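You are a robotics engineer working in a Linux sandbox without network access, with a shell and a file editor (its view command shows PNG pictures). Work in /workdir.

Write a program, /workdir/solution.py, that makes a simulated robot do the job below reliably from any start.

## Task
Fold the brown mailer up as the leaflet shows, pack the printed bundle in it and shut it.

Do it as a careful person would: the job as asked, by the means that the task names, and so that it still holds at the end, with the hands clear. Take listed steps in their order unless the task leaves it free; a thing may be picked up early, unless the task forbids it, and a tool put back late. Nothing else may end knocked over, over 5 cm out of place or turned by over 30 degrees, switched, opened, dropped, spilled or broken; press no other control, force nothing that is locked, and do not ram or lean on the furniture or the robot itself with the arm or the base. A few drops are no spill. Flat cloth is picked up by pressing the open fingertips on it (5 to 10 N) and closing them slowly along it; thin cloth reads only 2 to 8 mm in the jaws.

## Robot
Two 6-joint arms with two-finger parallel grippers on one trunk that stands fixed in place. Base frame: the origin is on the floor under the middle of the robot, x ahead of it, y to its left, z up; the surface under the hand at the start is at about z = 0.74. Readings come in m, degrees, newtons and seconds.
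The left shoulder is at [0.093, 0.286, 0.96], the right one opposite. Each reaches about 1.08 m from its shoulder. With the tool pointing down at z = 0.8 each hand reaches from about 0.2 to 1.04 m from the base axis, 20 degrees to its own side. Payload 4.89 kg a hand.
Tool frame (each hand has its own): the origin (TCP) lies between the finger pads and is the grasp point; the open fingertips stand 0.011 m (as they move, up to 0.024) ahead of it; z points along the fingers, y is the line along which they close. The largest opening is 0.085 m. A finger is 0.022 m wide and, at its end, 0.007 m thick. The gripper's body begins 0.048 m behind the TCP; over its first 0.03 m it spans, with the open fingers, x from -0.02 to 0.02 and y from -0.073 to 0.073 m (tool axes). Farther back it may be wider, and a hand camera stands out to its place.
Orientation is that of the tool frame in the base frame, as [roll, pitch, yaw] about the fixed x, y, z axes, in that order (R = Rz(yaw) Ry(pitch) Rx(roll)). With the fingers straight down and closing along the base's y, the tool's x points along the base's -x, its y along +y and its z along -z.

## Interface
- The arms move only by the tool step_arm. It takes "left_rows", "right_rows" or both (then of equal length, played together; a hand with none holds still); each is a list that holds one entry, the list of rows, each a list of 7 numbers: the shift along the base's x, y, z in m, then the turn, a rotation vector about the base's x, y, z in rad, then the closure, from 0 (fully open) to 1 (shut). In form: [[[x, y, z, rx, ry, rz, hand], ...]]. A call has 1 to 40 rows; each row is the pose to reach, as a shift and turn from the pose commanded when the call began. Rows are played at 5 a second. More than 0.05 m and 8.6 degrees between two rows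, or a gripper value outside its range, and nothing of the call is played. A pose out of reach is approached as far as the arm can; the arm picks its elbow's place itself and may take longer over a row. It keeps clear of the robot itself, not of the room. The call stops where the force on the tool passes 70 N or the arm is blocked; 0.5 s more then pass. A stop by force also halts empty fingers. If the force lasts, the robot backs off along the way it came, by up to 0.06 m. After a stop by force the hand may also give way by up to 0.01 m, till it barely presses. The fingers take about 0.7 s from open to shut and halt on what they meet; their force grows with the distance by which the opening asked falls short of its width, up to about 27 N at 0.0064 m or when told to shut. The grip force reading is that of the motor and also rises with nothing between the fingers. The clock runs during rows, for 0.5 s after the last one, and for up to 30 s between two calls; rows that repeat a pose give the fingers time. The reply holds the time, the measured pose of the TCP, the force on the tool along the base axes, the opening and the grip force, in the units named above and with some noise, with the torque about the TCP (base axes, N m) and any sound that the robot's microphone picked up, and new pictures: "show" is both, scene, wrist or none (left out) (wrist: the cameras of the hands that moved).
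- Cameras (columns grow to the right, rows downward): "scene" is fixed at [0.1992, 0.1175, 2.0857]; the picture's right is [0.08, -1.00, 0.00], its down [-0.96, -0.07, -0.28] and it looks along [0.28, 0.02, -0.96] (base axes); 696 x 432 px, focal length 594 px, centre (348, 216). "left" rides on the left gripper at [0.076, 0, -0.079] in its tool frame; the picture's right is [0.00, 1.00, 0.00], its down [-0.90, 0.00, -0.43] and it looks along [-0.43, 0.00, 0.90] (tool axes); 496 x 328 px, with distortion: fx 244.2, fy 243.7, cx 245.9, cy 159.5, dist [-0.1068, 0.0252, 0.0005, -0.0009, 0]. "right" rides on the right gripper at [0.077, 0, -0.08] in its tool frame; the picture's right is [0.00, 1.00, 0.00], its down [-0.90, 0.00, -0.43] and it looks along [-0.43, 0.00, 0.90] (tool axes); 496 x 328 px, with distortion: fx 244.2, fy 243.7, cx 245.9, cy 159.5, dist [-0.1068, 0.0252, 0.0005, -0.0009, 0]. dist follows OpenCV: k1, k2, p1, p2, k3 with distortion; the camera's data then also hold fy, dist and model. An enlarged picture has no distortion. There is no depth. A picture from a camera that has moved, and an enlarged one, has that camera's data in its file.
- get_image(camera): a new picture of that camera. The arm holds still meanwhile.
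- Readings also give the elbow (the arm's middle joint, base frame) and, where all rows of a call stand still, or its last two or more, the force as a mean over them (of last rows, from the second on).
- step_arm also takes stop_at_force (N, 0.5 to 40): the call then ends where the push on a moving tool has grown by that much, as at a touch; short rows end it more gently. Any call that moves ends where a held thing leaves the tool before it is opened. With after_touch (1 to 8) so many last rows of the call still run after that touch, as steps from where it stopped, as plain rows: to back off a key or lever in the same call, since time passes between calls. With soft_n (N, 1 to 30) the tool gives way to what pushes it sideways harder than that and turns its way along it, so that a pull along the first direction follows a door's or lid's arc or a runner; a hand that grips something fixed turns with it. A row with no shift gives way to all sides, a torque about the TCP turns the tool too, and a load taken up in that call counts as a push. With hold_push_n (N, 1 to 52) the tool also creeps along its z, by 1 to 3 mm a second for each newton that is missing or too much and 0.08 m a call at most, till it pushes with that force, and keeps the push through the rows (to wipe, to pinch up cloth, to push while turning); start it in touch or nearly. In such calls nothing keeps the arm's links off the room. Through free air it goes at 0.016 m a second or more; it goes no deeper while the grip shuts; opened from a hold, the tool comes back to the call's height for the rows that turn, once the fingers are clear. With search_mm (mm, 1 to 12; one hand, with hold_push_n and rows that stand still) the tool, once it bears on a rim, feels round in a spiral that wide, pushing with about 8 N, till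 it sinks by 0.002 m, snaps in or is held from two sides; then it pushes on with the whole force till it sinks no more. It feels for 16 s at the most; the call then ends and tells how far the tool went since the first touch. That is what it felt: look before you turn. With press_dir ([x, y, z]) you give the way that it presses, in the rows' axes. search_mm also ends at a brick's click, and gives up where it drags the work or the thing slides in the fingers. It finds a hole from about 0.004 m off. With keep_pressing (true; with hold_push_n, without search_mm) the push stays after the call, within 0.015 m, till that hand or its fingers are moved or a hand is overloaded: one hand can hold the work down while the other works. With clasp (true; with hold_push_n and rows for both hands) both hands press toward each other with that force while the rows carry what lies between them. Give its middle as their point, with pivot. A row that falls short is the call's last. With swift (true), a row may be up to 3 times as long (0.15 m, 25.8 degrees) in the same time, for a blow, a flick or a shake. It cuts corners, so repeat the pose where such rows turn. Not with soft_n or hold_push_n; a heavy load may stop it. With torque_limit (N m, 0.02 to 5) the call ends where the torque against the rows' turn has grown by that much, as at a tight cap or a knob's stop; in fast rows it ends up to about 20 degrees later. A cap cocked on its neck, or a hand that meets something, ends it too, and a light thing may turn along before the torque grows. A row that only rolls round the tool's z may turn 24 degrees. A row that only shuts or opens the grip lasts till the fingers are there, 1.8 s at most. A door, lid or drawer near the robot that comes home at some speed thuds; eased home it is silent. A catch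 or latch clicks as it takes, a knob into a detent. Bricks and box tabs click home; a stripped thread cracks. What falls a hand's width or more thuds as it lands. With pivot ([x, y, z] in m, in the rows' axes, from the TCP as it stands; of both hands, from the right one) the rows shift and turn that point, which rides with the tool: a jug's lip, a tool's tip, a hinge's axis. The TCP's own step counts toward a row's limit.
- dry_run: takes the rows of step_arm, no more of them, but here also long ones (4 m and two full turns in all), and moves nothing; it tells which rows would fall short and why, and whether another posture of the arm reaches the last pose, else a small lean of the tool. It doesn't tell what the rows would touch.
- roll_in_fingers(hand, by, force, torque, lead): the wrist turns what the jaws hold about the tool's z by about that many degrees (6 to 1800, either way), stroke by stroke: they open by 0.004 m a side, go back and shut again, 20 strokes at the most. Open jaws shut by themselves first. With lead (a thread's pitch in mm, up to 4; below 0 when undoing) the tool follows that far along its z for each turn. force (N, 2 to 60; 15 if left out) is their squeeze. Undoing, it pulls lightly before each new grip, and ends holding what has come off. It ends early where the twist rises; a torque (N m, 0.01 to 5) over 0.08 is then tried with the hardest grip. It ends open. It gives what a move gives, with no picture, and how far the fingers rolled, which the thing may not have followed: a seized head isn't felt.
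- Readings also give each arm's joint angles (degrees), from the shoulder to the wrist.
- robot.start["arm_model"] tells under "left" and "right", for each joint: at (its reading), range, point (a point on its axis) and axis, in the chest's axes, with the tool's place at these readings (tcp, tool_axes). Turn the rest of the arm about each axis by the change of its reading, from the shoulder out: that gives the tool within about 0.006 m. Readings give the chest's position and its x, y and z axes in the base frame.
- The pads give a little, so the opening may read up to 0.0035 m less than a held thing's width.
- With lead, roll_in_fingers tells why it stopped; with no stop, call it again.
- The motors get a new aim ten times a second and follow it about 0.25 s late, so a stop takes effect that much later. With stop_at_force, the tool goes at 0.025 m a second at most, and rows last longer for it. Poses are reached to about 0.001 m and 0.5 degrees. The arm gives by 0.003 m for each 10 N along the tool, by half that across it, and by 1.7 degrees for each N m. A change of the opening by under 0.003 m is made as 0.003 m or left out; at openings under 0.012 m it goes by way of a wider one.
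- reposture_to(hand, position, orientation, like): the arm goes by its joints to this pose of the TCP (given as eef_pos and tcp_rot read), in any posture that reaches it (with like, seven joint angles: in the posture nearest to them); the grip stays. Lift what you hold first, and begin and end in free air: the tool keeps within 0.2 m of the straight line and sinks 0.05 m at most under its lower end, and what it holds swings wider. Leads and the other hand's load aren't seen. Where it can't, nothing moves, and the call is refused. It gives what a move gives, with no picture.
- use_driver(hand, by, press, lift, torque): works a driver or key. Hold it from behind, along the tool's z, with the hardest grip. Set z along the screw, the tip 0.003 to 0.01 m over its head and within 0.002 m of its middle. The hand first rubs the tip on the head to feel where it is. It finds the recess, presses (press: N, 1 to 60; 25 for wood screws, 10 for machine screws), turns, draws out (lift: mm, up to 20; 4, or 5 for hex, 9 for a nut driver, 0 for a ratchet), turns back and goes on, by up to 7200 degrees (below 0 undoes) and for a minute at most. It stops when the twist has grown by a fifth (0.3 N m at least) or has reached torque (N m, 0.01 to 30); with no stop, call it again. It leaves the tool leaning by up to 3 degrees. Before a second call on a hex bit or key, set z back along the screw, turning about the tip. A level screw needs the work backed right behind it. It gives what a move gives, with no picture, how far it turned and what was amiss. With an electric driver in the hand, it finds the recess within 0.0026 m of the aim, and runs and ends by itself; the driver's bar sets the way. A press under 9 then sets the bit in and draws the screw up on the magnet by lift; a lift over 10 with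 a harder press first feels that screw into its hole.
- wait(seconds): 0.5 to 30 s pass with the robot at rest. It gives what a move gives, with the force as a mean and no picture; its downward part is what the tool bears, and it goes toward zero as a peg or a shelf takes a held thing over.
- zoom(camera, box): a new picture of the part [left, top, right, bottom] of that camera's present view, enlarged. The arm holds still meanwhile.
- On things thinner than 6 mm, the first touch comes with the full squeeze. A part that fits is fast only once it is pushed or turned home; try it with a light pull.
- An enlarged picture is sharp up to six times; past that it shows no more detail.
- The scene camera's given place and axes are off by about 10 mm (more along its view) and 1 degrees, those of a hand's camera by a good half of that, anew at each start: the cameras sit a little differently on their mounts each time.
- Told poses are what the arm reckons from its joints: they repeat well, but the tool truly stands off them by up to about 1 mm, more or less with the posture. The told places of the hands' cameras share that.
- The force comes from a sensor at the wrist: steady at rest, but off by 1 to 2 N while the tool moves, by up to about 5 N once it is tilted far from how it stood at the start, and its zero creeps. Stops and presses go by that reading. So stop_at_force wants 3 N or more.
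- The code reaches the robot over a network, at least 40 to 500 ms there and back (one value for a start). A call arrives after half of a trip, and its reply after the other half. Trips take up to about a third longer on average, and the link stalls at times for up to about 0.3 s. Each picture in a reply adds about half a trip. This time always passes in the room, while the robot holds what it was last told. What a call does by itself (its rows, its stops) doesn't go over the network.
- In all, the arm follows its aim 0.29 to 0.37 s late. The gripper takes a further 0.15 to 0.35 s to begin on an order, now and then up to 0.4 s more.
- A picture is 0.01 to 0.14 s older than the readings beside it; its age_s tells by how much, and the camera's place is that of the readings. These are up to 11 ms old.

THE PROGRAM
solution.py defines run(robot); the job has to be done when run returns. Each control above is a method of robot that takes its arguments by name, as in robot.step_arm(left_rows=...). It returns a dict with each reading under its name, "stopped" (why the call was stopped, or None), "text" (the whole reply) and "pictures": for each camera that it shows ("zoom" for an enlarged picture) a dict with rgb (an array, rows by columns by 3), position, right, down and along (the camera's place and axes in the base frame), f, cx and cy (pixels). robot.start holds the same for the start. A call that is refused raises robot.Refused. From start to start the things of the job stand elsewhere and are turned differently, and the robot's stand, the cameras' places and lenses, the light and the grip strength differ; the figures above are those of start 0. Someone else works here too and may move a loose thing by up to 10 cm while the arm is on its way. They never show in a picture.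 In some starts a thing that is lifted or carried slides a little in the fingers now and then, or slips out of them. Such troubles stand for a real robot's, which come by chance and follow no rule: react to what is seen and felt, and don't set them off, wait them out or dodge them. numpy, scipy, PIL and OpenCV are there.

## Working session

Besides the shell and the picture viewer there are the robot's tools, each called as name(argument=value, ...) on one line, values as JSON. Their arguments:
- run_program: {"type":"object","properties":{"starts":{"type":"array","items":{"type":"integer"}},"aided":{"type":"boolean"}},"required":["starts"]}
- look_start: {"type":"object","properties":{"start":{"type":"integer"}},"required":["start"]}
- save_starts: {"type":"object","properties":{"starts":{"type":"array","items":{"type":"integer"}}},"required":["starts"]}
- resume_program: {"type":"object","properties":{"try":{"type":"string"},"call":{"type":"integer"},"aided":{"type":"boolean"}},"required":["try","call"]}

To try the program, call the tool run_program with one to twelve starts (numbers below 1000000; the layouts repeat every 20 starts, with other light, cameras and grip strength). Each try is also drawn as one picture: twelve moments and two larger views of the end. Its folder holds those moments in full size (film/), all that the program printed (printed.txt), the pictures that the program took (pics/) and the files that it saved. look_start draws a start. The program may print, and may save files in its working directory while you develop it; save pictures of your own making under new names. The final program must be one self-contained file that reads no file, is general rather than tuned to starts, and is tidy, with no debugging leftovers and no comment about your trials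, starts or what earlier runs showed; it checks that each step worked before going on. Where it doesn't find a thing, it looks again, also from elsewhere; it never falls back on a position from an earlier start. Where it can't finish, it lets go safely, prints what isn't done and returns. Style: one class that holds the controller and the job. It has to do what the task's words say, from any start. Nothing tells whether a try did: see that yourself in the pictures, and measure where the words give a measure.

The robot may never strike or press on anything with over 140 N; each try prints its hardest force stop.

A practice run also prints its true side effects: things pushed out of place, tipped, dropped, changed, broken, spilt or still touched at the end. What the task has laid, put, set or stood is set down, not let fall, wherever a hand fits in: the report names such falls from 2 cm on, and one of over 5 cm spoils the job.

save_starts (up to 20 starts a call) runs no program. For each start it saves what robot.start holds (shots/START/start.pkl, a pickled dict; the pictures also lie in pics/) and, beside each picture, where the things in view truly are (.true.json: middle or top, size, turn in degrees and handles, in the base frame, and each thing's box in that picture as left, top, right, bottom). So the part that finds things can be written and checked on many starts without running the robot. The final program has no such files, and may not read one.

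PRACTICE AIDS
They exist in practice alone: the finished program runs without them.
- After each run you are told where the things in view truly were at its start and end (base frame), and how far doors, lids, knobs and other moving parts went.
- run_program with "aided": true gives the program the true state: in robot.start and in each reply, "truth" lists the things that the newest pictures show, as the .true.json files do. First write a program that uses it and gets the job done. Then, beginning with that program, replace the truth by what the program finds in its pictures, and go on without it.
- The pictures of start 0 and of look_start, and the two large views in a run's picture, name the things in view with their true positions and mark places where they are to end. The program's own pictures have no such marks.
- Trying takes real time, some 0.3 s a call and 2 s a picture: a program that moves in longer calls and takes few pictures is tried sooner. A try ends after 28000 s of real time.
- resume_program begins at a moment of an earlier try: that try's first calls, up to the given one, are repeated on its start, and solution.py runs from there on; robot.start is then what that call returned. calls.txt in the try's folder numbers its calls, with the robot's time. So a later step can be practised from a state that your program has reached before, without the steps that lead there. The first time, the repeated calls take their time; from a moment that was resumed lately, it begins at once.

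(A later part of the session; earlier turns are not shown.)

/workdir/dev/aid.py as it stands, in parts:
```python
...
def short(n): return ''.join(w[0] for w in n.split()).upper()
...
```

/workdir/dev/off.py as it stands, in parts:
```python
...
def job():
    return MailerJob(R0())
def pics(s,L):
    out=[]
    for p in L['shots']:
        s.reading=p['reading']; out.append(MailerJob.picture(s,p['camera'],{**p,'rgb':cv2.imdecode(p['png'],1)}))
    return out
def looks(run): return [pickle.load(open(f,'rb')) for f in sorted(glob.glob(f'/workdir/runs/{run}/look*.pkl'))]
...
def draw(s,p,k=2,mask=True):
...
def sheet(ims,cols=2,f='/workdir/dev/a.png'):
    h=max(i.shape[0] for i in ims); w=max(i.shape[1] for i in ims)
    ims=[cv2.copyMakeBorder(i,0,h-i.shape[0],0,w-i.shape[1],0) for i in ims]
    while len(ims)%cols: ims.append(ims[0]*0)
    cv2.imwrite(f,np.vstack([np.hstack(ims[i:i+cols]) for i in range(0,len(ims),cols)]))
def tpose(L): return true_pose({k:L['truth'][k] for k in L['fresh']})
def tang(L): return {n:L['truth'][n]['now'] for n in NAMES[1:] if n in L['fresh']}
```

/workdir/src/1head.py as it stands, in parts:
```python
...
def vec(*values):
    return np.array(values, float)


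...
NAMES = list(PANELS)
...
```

resume_program(try="054_start0", call=129, aided=true)

```text
start 0: the program ran to its end; ended at 568 s after 124 calls; force stops 0; side effects: pk box is still touched; picture: runs/055_start0/film.png
truly, at the start (base frame, m): brown mailer middle [0.491, 0.186, 0.741], turned -111.0 degrees; printed bundle middle [0.544, -0.158, 0.766], turned 76.0 degrees; brown mailer inside top [0.495, 0.185, 0.743], turned -111.0 degrees; bundle board middle [0.544, -0.158, 0.743], turned -14.0 degrees; brown mailer right lid wing middle [0.586, 0.004, 0.741], turned to 0.0 degrees (shut 90.0, open 0.0); brown mailer right back ear middle [0.509, 0.022, 0.741], turned to 0.0 degrees (shut 90.0, open 0.0); brown mailer right inner wall middle [0.413, -0.012, 0.741], turned to 0.0 degrees (shut 90.0, open 0.0); brown mailer right wall top middle [0.424, 0.015, 0.741], turned to 0.0 degrees (shut 90.0, open 0.0); brown mailer right outer wall middle [0.435, 0.043, 0.741], turned to -0.0 degrees (shut 90.0, open 0.0); brown mailer left front ear middle [0.473, 0.35, 0.741], turned to -0.0 degrees (shut 90.0, open 0.0); brown mailer left wall top middle [0.558, 0.357, 0.741], turned to 0.0 degrees (shut 90.0, open 0.0); brown mailer left inner wall middle [0.569, 0.384, 0.741], turned to 0.0 degrees (shut 90.0, open 0.0); brown mailer left outer wall middle [0.547, 0.33, 0.741], turned to -0.0 degrees (shut 90.0, open 0.0); brown mailer left back ear middle [0.616, 0.294, 0.741], turned to 0.0 degrees (shut 90.0, open 0.0); brown mailer lid middle [0.635, 0.13, 0.741], turned to -0.0 degrees (shut 90.0, open 0.0); brown mailer right front ear middle [0.366, 0.078, 0.741], turned to -0.0 degrees (shut 90.0, open 0.0)
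truly, at the end (base frame, m): brown mailer middle [0.476, 0.287, 0.741], turned -90.0 degrees; printed bundle middle [0.544, -0.158, 0.766], turned 76.0 degrees; brown mailer inside top [0.48, 0.287, 0.743], turned -90.0 degrees; brown mailer back wall middle [0.528, 0.288, 0.768], turned to 88.8 degrees (shut 90.0, open 0.0); brown mailer front wall middle [0.424, 0.287, 0.768], turned to 90.4 degrees (shut 90.0, open 0.0); brown mailer lid middle [0.528, 0.288, 0.844], turned to 1.2 degrees (shut 90.0, open 0.0); brown mailer left inner wall middle [0.475, 0.408, 0.768], turned to 84.5 degrees (shut 90.0, open 0.0); brown mailer left outer wall middle [0.475, 0.415, 0.768], turned to 89.5 degrees (shut 90.0, open 0.0); brown mailer left wall top middle [0.475, 0.411, 0.794], turned to 94.7 degrees (shut 90.0, open 0.0); brown mailer right lid wing middle [0.529, 0.153, 0.845], turned to 1.2 degrees (shut 90.0, open 0.0); brown mailer right front ear middle [0.447, 0.163, 0.766], turned to 90.3 degrees (shut 90.0, open 0.0); brown mailer right back ear middle [0.506, 0.163, 0.767], turned to 87.9 degrees (shut 90.0, open 0.0); brown mailer left lid wing middle [0.527, 0.423, 0.845], turned to 0.7 degrees (shut 90.0, open 0.0); brown mailer right inner wall middle [0.477, 0.119, 0.782], turned to 51.3 degrees (shut 90.0, open 0.0); brown mailer tuck flap middle [0.528, 0.288, 0.917], turned to 1.2 degrees (shut 90.0, open 0.0); brown mailer right outer wall middle [0.477, 0.134, 0.748], turned to 13.0 degrees (shut 90.0, open 0.0)
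truly, parts that move: brown mailer right lid wing turns from 90 (shut) to 0 (open) degrees: 0 at the start, 0 to 2.6 on the way, 1.2 at the end; brown mailer right back ear turns from 90 (shut) to 0 (open) degrees: 0 at the start, -30.6 to 147.5 on the way, 87.9 at the end; brown mailer right inner wall turns from 90 (shut) to 0 (open) degrees: 0 at the start, -17.3 to 92 on the way, 51.3 at the end; brown mailer right wall top turns from 90 (shut) to 0 (open) degrees: 0 at the start, -13.3 to 98.6 on the way, 55.5 at the end; brown mailer right outer wall turns from 90 (shut) to 0 (open) degrees: -0 at the start, -0 to 90.2 on the way, 13 at the end; brown mailer left front ear turns from 90 (shut) to 0 (open) degrees: -0 at the start, -27.9 to 153.5 on the way, 89.4 at the end; brown mailer left wall top turns from 90 (shut) to 0 (open) degrees: 0 at the start, 0 to 99 on the way, 94.7 at the end; brown mailer left inner wall turns from 90 (shut) to 0 (open) degrees: 0 at the start, -0.3 to 109.8 on the way, 84.5 at the end
 @132 LFE -14/-13 LBE -17/-15 
 @138 LFE -14/-13 LBE -15/-15 
 LBE to 160+10s
 @146 LBE 89/88 
 LFE to 160+10s
 @154 LFE 92/92 
== left ears @154 t=362
 @156 FW 81/83 BW 83/84 
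 @164 FW 86/88 BW 90/89 
== straighten @164 t=388
 @178 LOW 35/34 
   *[189] heard: click
 @193 LOW 80/90!! 
== left side @194 t=453
 @250 RIW 85/51!! 
FAIL 250 RuntimeError('the right side wall did not lock') ['side_wall']
```

```bash
cd /workdir && cat > dev/t.py <<'E'
from off import *
ims=[]
for L in looks('055_start0'):
    if L['n']>170:
        print(L['n'],L['ranges'].keys(),vec(L['after']['x'],L['after']['y'],L['after']['yaw']),tpose(L),{short(n):(round(L['after'][n]),tang(L).get(n)) for n in NAMES if ('wall top' in n or 'er wall' in n) and (n[0]=='r')==(L['n']>194)})
        if L['ranges']:
            s=job(); P=pics(s,L); s.known=dict(L['after']); ims+=[draw(s,P[1 if L['side']>0 else 0],1)]
sheet(ims,2)
E
cd dev; python3 t.py
```

```text
178 dict_keys(['left outer wall', 'left wall top']) [474.9 285.  -89.9] [475.4 284.6 -89.7] {'LOW': (35, 33.6), 'LWT': (-2, None), 'LIW': (0, -0.3)}
193 dict_keys(['left outer wall']) [475.  289.  -90.1] [475.6 289.2 -89.8] {'LOW': (80, 89.5), 'LWT': (96, 94.9), 'LIW': (85, 84.4)}
197 dict_keys([]) [474.7 287.  -89.9] [474.3 287.2 -89.9] {'ROW': (0, None), 'RWT': (0, None), 'RIW': (0, None)}
202 dict_keys([]) [474.2 289.2 -89.9] [474.3 287.2 -89.9] {'ROW': (0, None), 'RWT': (0, None), 'RIW': (0, None)}
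216 dict_keys(['right outer wall', 'right wall top']) [474.1 290.9 -89.6] [474.3 290.5 -89.4] {'ROW': (32, None), 'RWT': (-1, None), 'RIW': (0, -4.1)}
250 dict_keys(['right outer wall']) [475.6 286.8 -89.6] [475.7 287.5 -89.6] {'ROW': (87, None), 'RWT': (94, None), 'RIW': (85, 51.3)}
```

View /workdir/dev/a.png

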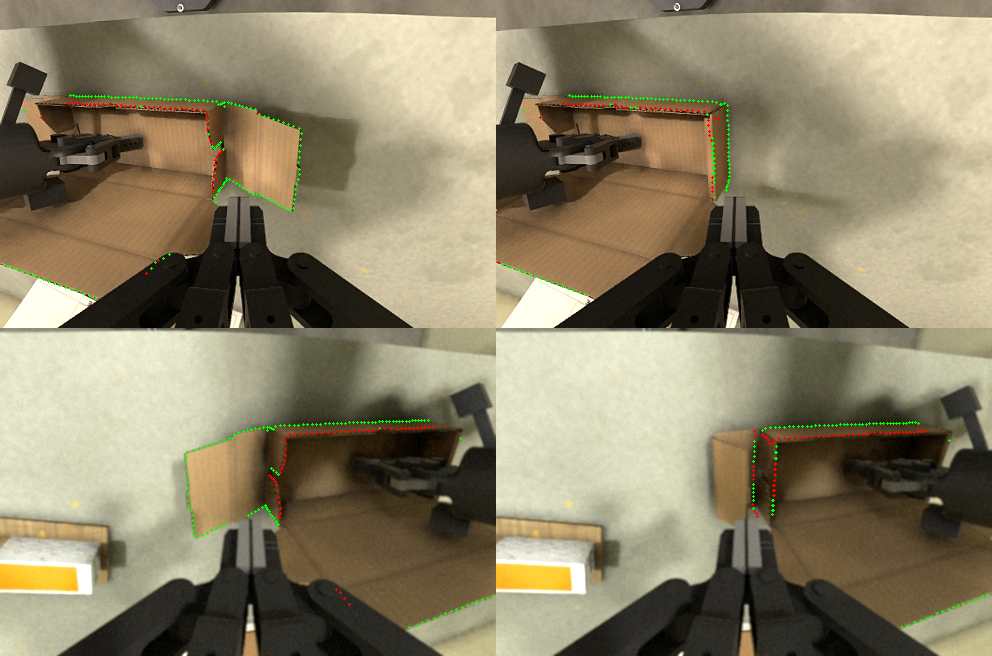

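```bash
cd /workdir && wc -l src/*.py dev/*.py && cat src/1head.py src/2arms.py
```

```text
   106 src/1head.py
   147 src/2arms.py
   329 src/3eyes.py
   469 src/4job.py
   100 dev/aid.py
    42 dev/dry.py
     7 dev/e1.py
     6 dev/e2.py
     8 dev/e3.py
    19 dev/ev.py
    83 dev/fake.py
    23 dev/geom.py
   152 dev/lib.py
    16 dev/mont.py
    34 dev/off.py
    18 dev/pics.py
   169 dev/st.py
     8 dev/t.py
    22 dev/vis.py
  1758 total
"""Folds a roll-end mailer up from its flat blank, packs the printed bundle in it and shuts it.

Lengths are in mm and angles in degrees. The mailer's frame has its origin on the table under the
middle of the mailer's floor, x to the right, y to the back (toward the lid) and z up. One hand
holds the mailer down while the other works; steps are written for the right hand as the worker
and are mirrored for the left. Card springs back, so each panel is over-folded, measured with the
hand cameras and folded again until it rests where it should.
"""
import re

import cv2
import numpy as np
from scipy.ndimage import median_filter
from scipy.spatial.transform import Rotation

HANDS = ('left', 'right')
CAMERAS = ('left', 'right', 'scene')
OPEN = 85.0
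TABLE = 740.0
SQUARE = -90.0                                  # the mailer's yaw when its front faces the robot

CARD = 3.0
SIDE_X, EAR_X, WING_X, WALL_Y = 127.2, 123.9, 116.1, 51.3           # creases, from the middle
WALL, STRIP, LID, FLAP = 53.1, 6.7, 99.7, 46.4                      # panels, crease to edge
RIM = WALL + CARD / 2
BUNDLE = (222.0, 44.0, 40.0)
BOARD = (240.0, 90.0, 6.0)


def vec(*values):
    return np.array(values, float)


def cos_sin(degrees):
    return np.cos(np.radians(degrees)), np.sin(np.radians(degrees))


def turn(axis, degrees):
    return Rotation.from_euler(axis, degrees, degrees=True)


def tool(spin=0.0, lean_x=0.0, lean_y=0.0):
    """Fingers down, closing along x, camera to the front; then spun, and the wrist leant toward +x and +y."""
    return turn('x', -lean_y) * turn('y', lean_x) * turn('z', spin + 90) * turn('y', 180)


def finger_reach(opening):
    """How far the fingertips stand ahead of the TCP."""
    return 24.0 - 57.0 * (1 - np.sqrt(1 - ((opening / 2 - 5.0) / 57.0) ** 2))


def blank_panels():
    """The flat blank: name -> (parent panel, a point on the crease, direction away from it, outline)."""
    def whole(half):
        return half + [(-x, y) for x, y in half[::-1] if x]

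    def across(half):
        return [(x, -y) for x, y in half] + half[::-1]

    rim, lid, top = WALL_Y + WALL, WALL_Y + WALL + LID, SIDE_X + WALL
    ear = [(EAR_X, 54.3), (166, 54.3), (170.3, 58.3), (170.3, 86.7), (148, 100.8), (EAR_X, 103)]
    wing = [(WING_X + x, rim + y) for x, y in ((0, 1), (11, 5), (22, 15), (35, 30), (43.4, 47), (43.4, 76), (0, 93))]
    panels = {
        'floor': (None, (0, 0), (0, 0), whole([(SIDE_X, -WALL_Y), (SIDE_X, WALL_Y)])),
        'front wall': ('floor', (0, -WALL_Y), (0, -1),
                       whole([(0, -94), (7.4, -97), (10.4, -rim), (EAR_X, -rim), (EAR_X, -WALL_Y)])),
        'back wall': ('floor', (0, WALL_Y), (0, 1), whole([(EAR_X, WALL_Y), (EAR_X, rim)])),
        'lid': ('back wall', (0, rim), (0, 1), whole([(WING_X, rim), (WING_X, lid)])),
        'tuck flap': ('lid', (0, lid), (0, 1),
                      whole([(111.4, lid), (111.4, 229), (108.5, 240), (100.5, 247.7), (90, lid + FLAP)]))}
    for hand, side in (('left', -1), ('right', 1)):
        for name, parent, x, outline in (
                ('front ear', 'front wall', EAR_X, [(x, -y) for x, y in ear[::-1]]),
                ('back ear', 'back wall', EAR_X, ear),
                ('outer wall', 'floor', SIDE_X, across([(SIDE_X, 52.3), (top, 52.3)])),
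                ('wall top', f'{hand} outer wall', top, across([(top, 48.5), (top + STRIP, 48.5)])),
                ('inner wall', f'{hand} wall top', top + STRIP,
                 across([(top + STRIP, 48.3), (237, 45.5), (237, 9), (239.3, 9)])),
                ('lid wing', 'lid', WING_X, wing)):
            panels[f'{hand} {name}'] = (parent, (side * x, 0), (side, 0), [(side * x, y) for x, y in outline[::side]])
    return panels


PANELS = blank_panels()
NAMES = list(PANELS)
# What the cameras estimate: the mailer's pose, each crease's angle and each camera's error of mounting.
UNKNOWNS = ['x', 'y', 'z', 'yaw'] + NAMES[1:] + [(camera, k) for camera in CAMERAS for k in range(6)]


class MailerJob:
    """The controller and the job."""

    def __init__(self, robot):
        self.robot = robot
        self.reading = robot.start
        self.aim = {hand: (*self.measured(hand), min(OPEN, self.opening(hand))) for hand in HANDS}
        self.trail = []
        self.heard = []
        self.side = 1
        self.holding = False
        self.known = {**dict.fromkeys(UNKNOWNS, 0.0), 'z': TABLE, 'yaw': SQUARE}
        self.bundle = None
        self.board = None
        self.limits = {}
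        self.build_model()

    # ------------------------------------------------------------------ readings and poses

    @property
    def worker(self):
        return 'right' if self.side > 0 else 'left'

    @property
    def holder(self):
        return 'left' if self.side > 0 else 'right'

    def measured(self, hand):
        return (vec(*self.reading[f'{hand}_eef_pos']) * 1000,
                Rotation.from_euler('xyz', self.reading[f'{hand}_tcp_rot'], degrees=True))

    def opening(self, hand):
        return self.reading[f'{hand}_width'] * 1000

    def push(self, hand):
        """The force with which a hand presses down."""
        return self.reading[f'{hand}_contact_force'][2]

    def frame(self, pose=None):
        x, y, yaw = self.pose() if pose is None else pose
        return vec(x, y, self.known['z']), turn('z', yaw)

    def pose(self):
        return vec(self.known['x'], self.known['y'], self.known['yaw'])

    def tip(self, point, rotation, opening=0.0, offset=(0, 0, 0), pose=None):
        """The goal that brings the fingertips' middle, plus an offset in tool axes, to a point of the mailer's frame."""
        origin, axes = self.frame(pose)
        mirror, flip = vec(self.side, 1, 1), vec(1, self.side, 1)
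        rotation = axes * Rotation.from_matrix(mirror[:, None] * rotation.as_matrix() * flip)
        reach = vec(0, 0, finger_reach(opening)) + flip * offset
        return origin + axes.apply(mirror * point) - rotation.apply(reach), rotation, opening

    def tip_now(self, hand):
        """Where a hand's fingertips are, in the mailer's frame."""
        (position, rotation), (origin, axes) = self.measured(hand), self.frame()
        ahead = rotation.apply([0, 0, finger_reach(self.opening(hand))])
        return axes.inv().apply(position + ahead - origin) * (self.side, 1, 1)

    def touch(self, point, rotation, toward=(0, 0, -1), pose=None):
        """The goal at which the shut fingertips, coming in a direction, just touch a point."""
        corner = np.clip(8 * rotation.inv().apply(vec(*toward) / np.linalg.norm(toward)), -1, 1)
        return self.tip(point, rotation, offset=corner * (11, 7, 0), pose=pose)

    def hover(self, point, rotation, opening=0.0):
        """A goal over the mailer that doesn't turn with it."""
        return self.tip(point, rotation, opening, pose=(self.known['x'], self.known['y'], SQUARE))

    def home(self, end=1):
        """Clear of the mailer at the worker's end (1) or the holder's (-1), with all of it in view."""
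        return self.hover((200 * end, 10, 200), tool(75 * end, 25 * end))

    def front_view(self):
        return self.hover((190, -30, 170), tool(0, 15))

    # ------------------------------------------------------------------ moving

    @staticmethod
    def between(start, goal, share):
        swing = (goal[1] * start[1].inv()).as_rotvec()
        return (start[0] + (goal[0] - start[0]) * share, Rotation.from_rotvec(swing * share) * start[1],
                start[2] + (goal[2] - start[2]) * share)

    def move(self, worker=None, holder=None, step=35, rest=0, **options):
        """Takes each hand through its goal or list of goals, at most `step` mm a row; returns why it stopped."""
        paths = {hand: path if isinstance(path, list) else [path]
                 for hand, path in ((self.worker, worker), (self.holder, holder)) if path is not None}
        rows, now = [], {hand: self.aim[hand] for hand in paths}
        for k in range(max(map(len, paths.values()))):
            goals = {hand: path[min(k, len(path) - 1)] for hand, path in paths.items()}
            count = max(1, *(int(np.ceil(max(np.linalg.norm(goal[0] - now[hand][0]) / step,
                                             np.degrees((goal[1] * now[hand][1].inv()).magnitude()) / 8) - 1e-6))
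                             for hand, goal in goals.items()))
            rows += [{hand: self.between(now[hand], goals[hand], (i + 1) / count) for hand in goals}
                     for i in range(count)]
            now = goals
        return self.play(rows + rows[-1:] * rest, **options)

    def play(self, rows, carrying=False, **options):
        """Plays rows, each a goal for one or both hands, and keeps the trail that leads back."""
        while rows:
            batch, before = rows[:40], dict(self.aim)
            lists = {f'{hand}_rows': [[self.row(before[hand], goals[hand]) for goals in batch]] for hand in batch[0]}
            reply = self.note(self.robot.step_arm(show='none', **lists, **options))
            stopped = reply['stopped'] or next((key for key in reply if 'out of reach' in key), None)
            row = re.search(r'row (\d+)', stopped or '')
            done = int(row.group(1)) - 1 if row else len(batch) * (not stopped)
            self.trail += [{**before, **goals} for goals in batch[:done]]
            rows = rows[done:]
            if not stopped:
                self.aim.update(batch[-1])
                continue
            self.aim = {hand: (*self.measured(hand), {**before, **rows[0]}[hand][2]) for hand in HANDS}
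            if 'stop_at_force' in options or (carrying and 'left the tool' in stopped):
                return stopped
            if 'left the tool' not in stopped:
                raise RuntimeError(f'an arm was stopped ({stopped})')
            # Card that slid out from between the fingers is no fault. The stop has eased both hands.
            rows = [{**before, **goals} for goals in rows]
            rows.insert(0, {hand: self.between(self.aim[hand], rows[0][hand], 0.5) for hand in HANDS})
        return None

    @staticmethod
    def row(start, goal):
        return [*map(float, (goal[0] - start[0]) / 1000), *map(float, (goal[1] * start[1].inv()).as_rotvec()),
                float(np.clip(1 - goal[2] / OPEN, 0, 1))]

    def note(self, reply):
        self.reading = reply
        self.heard += re.findall(r'heard: (.*)', reply['text'])
        return reply

    def wait(self, seconds):
        self.note(self.robot.wait(seconds=seconds))

    def hold(self, point, rotation, newtons=33, ranges=None):
        """Holds the mailer down at a point, after checking that it still lies there."""
        self.move(holder=self.touch(vec(*point) + (0, 0, 85), rotation), rest=1)
        for _ in range(3):
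            if self.look(ranges) < 5:
                break
            self.move(holder=self.touch(vec(*point) + (0, 0, 85), rotation), rest=1)
        self.press(point, rotation, newtons)
        self.look(ranges)

    def press(self, point, rotation, newtons, approach=()):
        """Presses the holder's fingertips on a point of the mailer."""
        self.move(holder=[*approach, self.touch(vec(*point) + (0, 0, 8), rotation)], step=20)
        depth, free = 0, self.push(self.holder)
        for _ in range(4):
            depth += (newtons - self.push(self.holder) + free) / 3
            self.move(holder=self.touch(vec(*point) - (0, 0, depth), rotation), step=4)
            if free > 8 or self.push(self.holder) < free + 4:
                raise RuntimeError('the holding hand did not land on the mailer as expected')
            if abs(self.push(self.holder) - free - newtons) < 4:
                break
        self.holding = True

    def release(self):
        """Lifts the holder off the mailer and takes it home."""
        position, rotation, opening = self.aim[self.holder]
        self.holding = False
        self.move(holder=[(vec(*position[:2], self.known['z'] + 125), rotation, opening), self.home(-1)], rest=1)
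```

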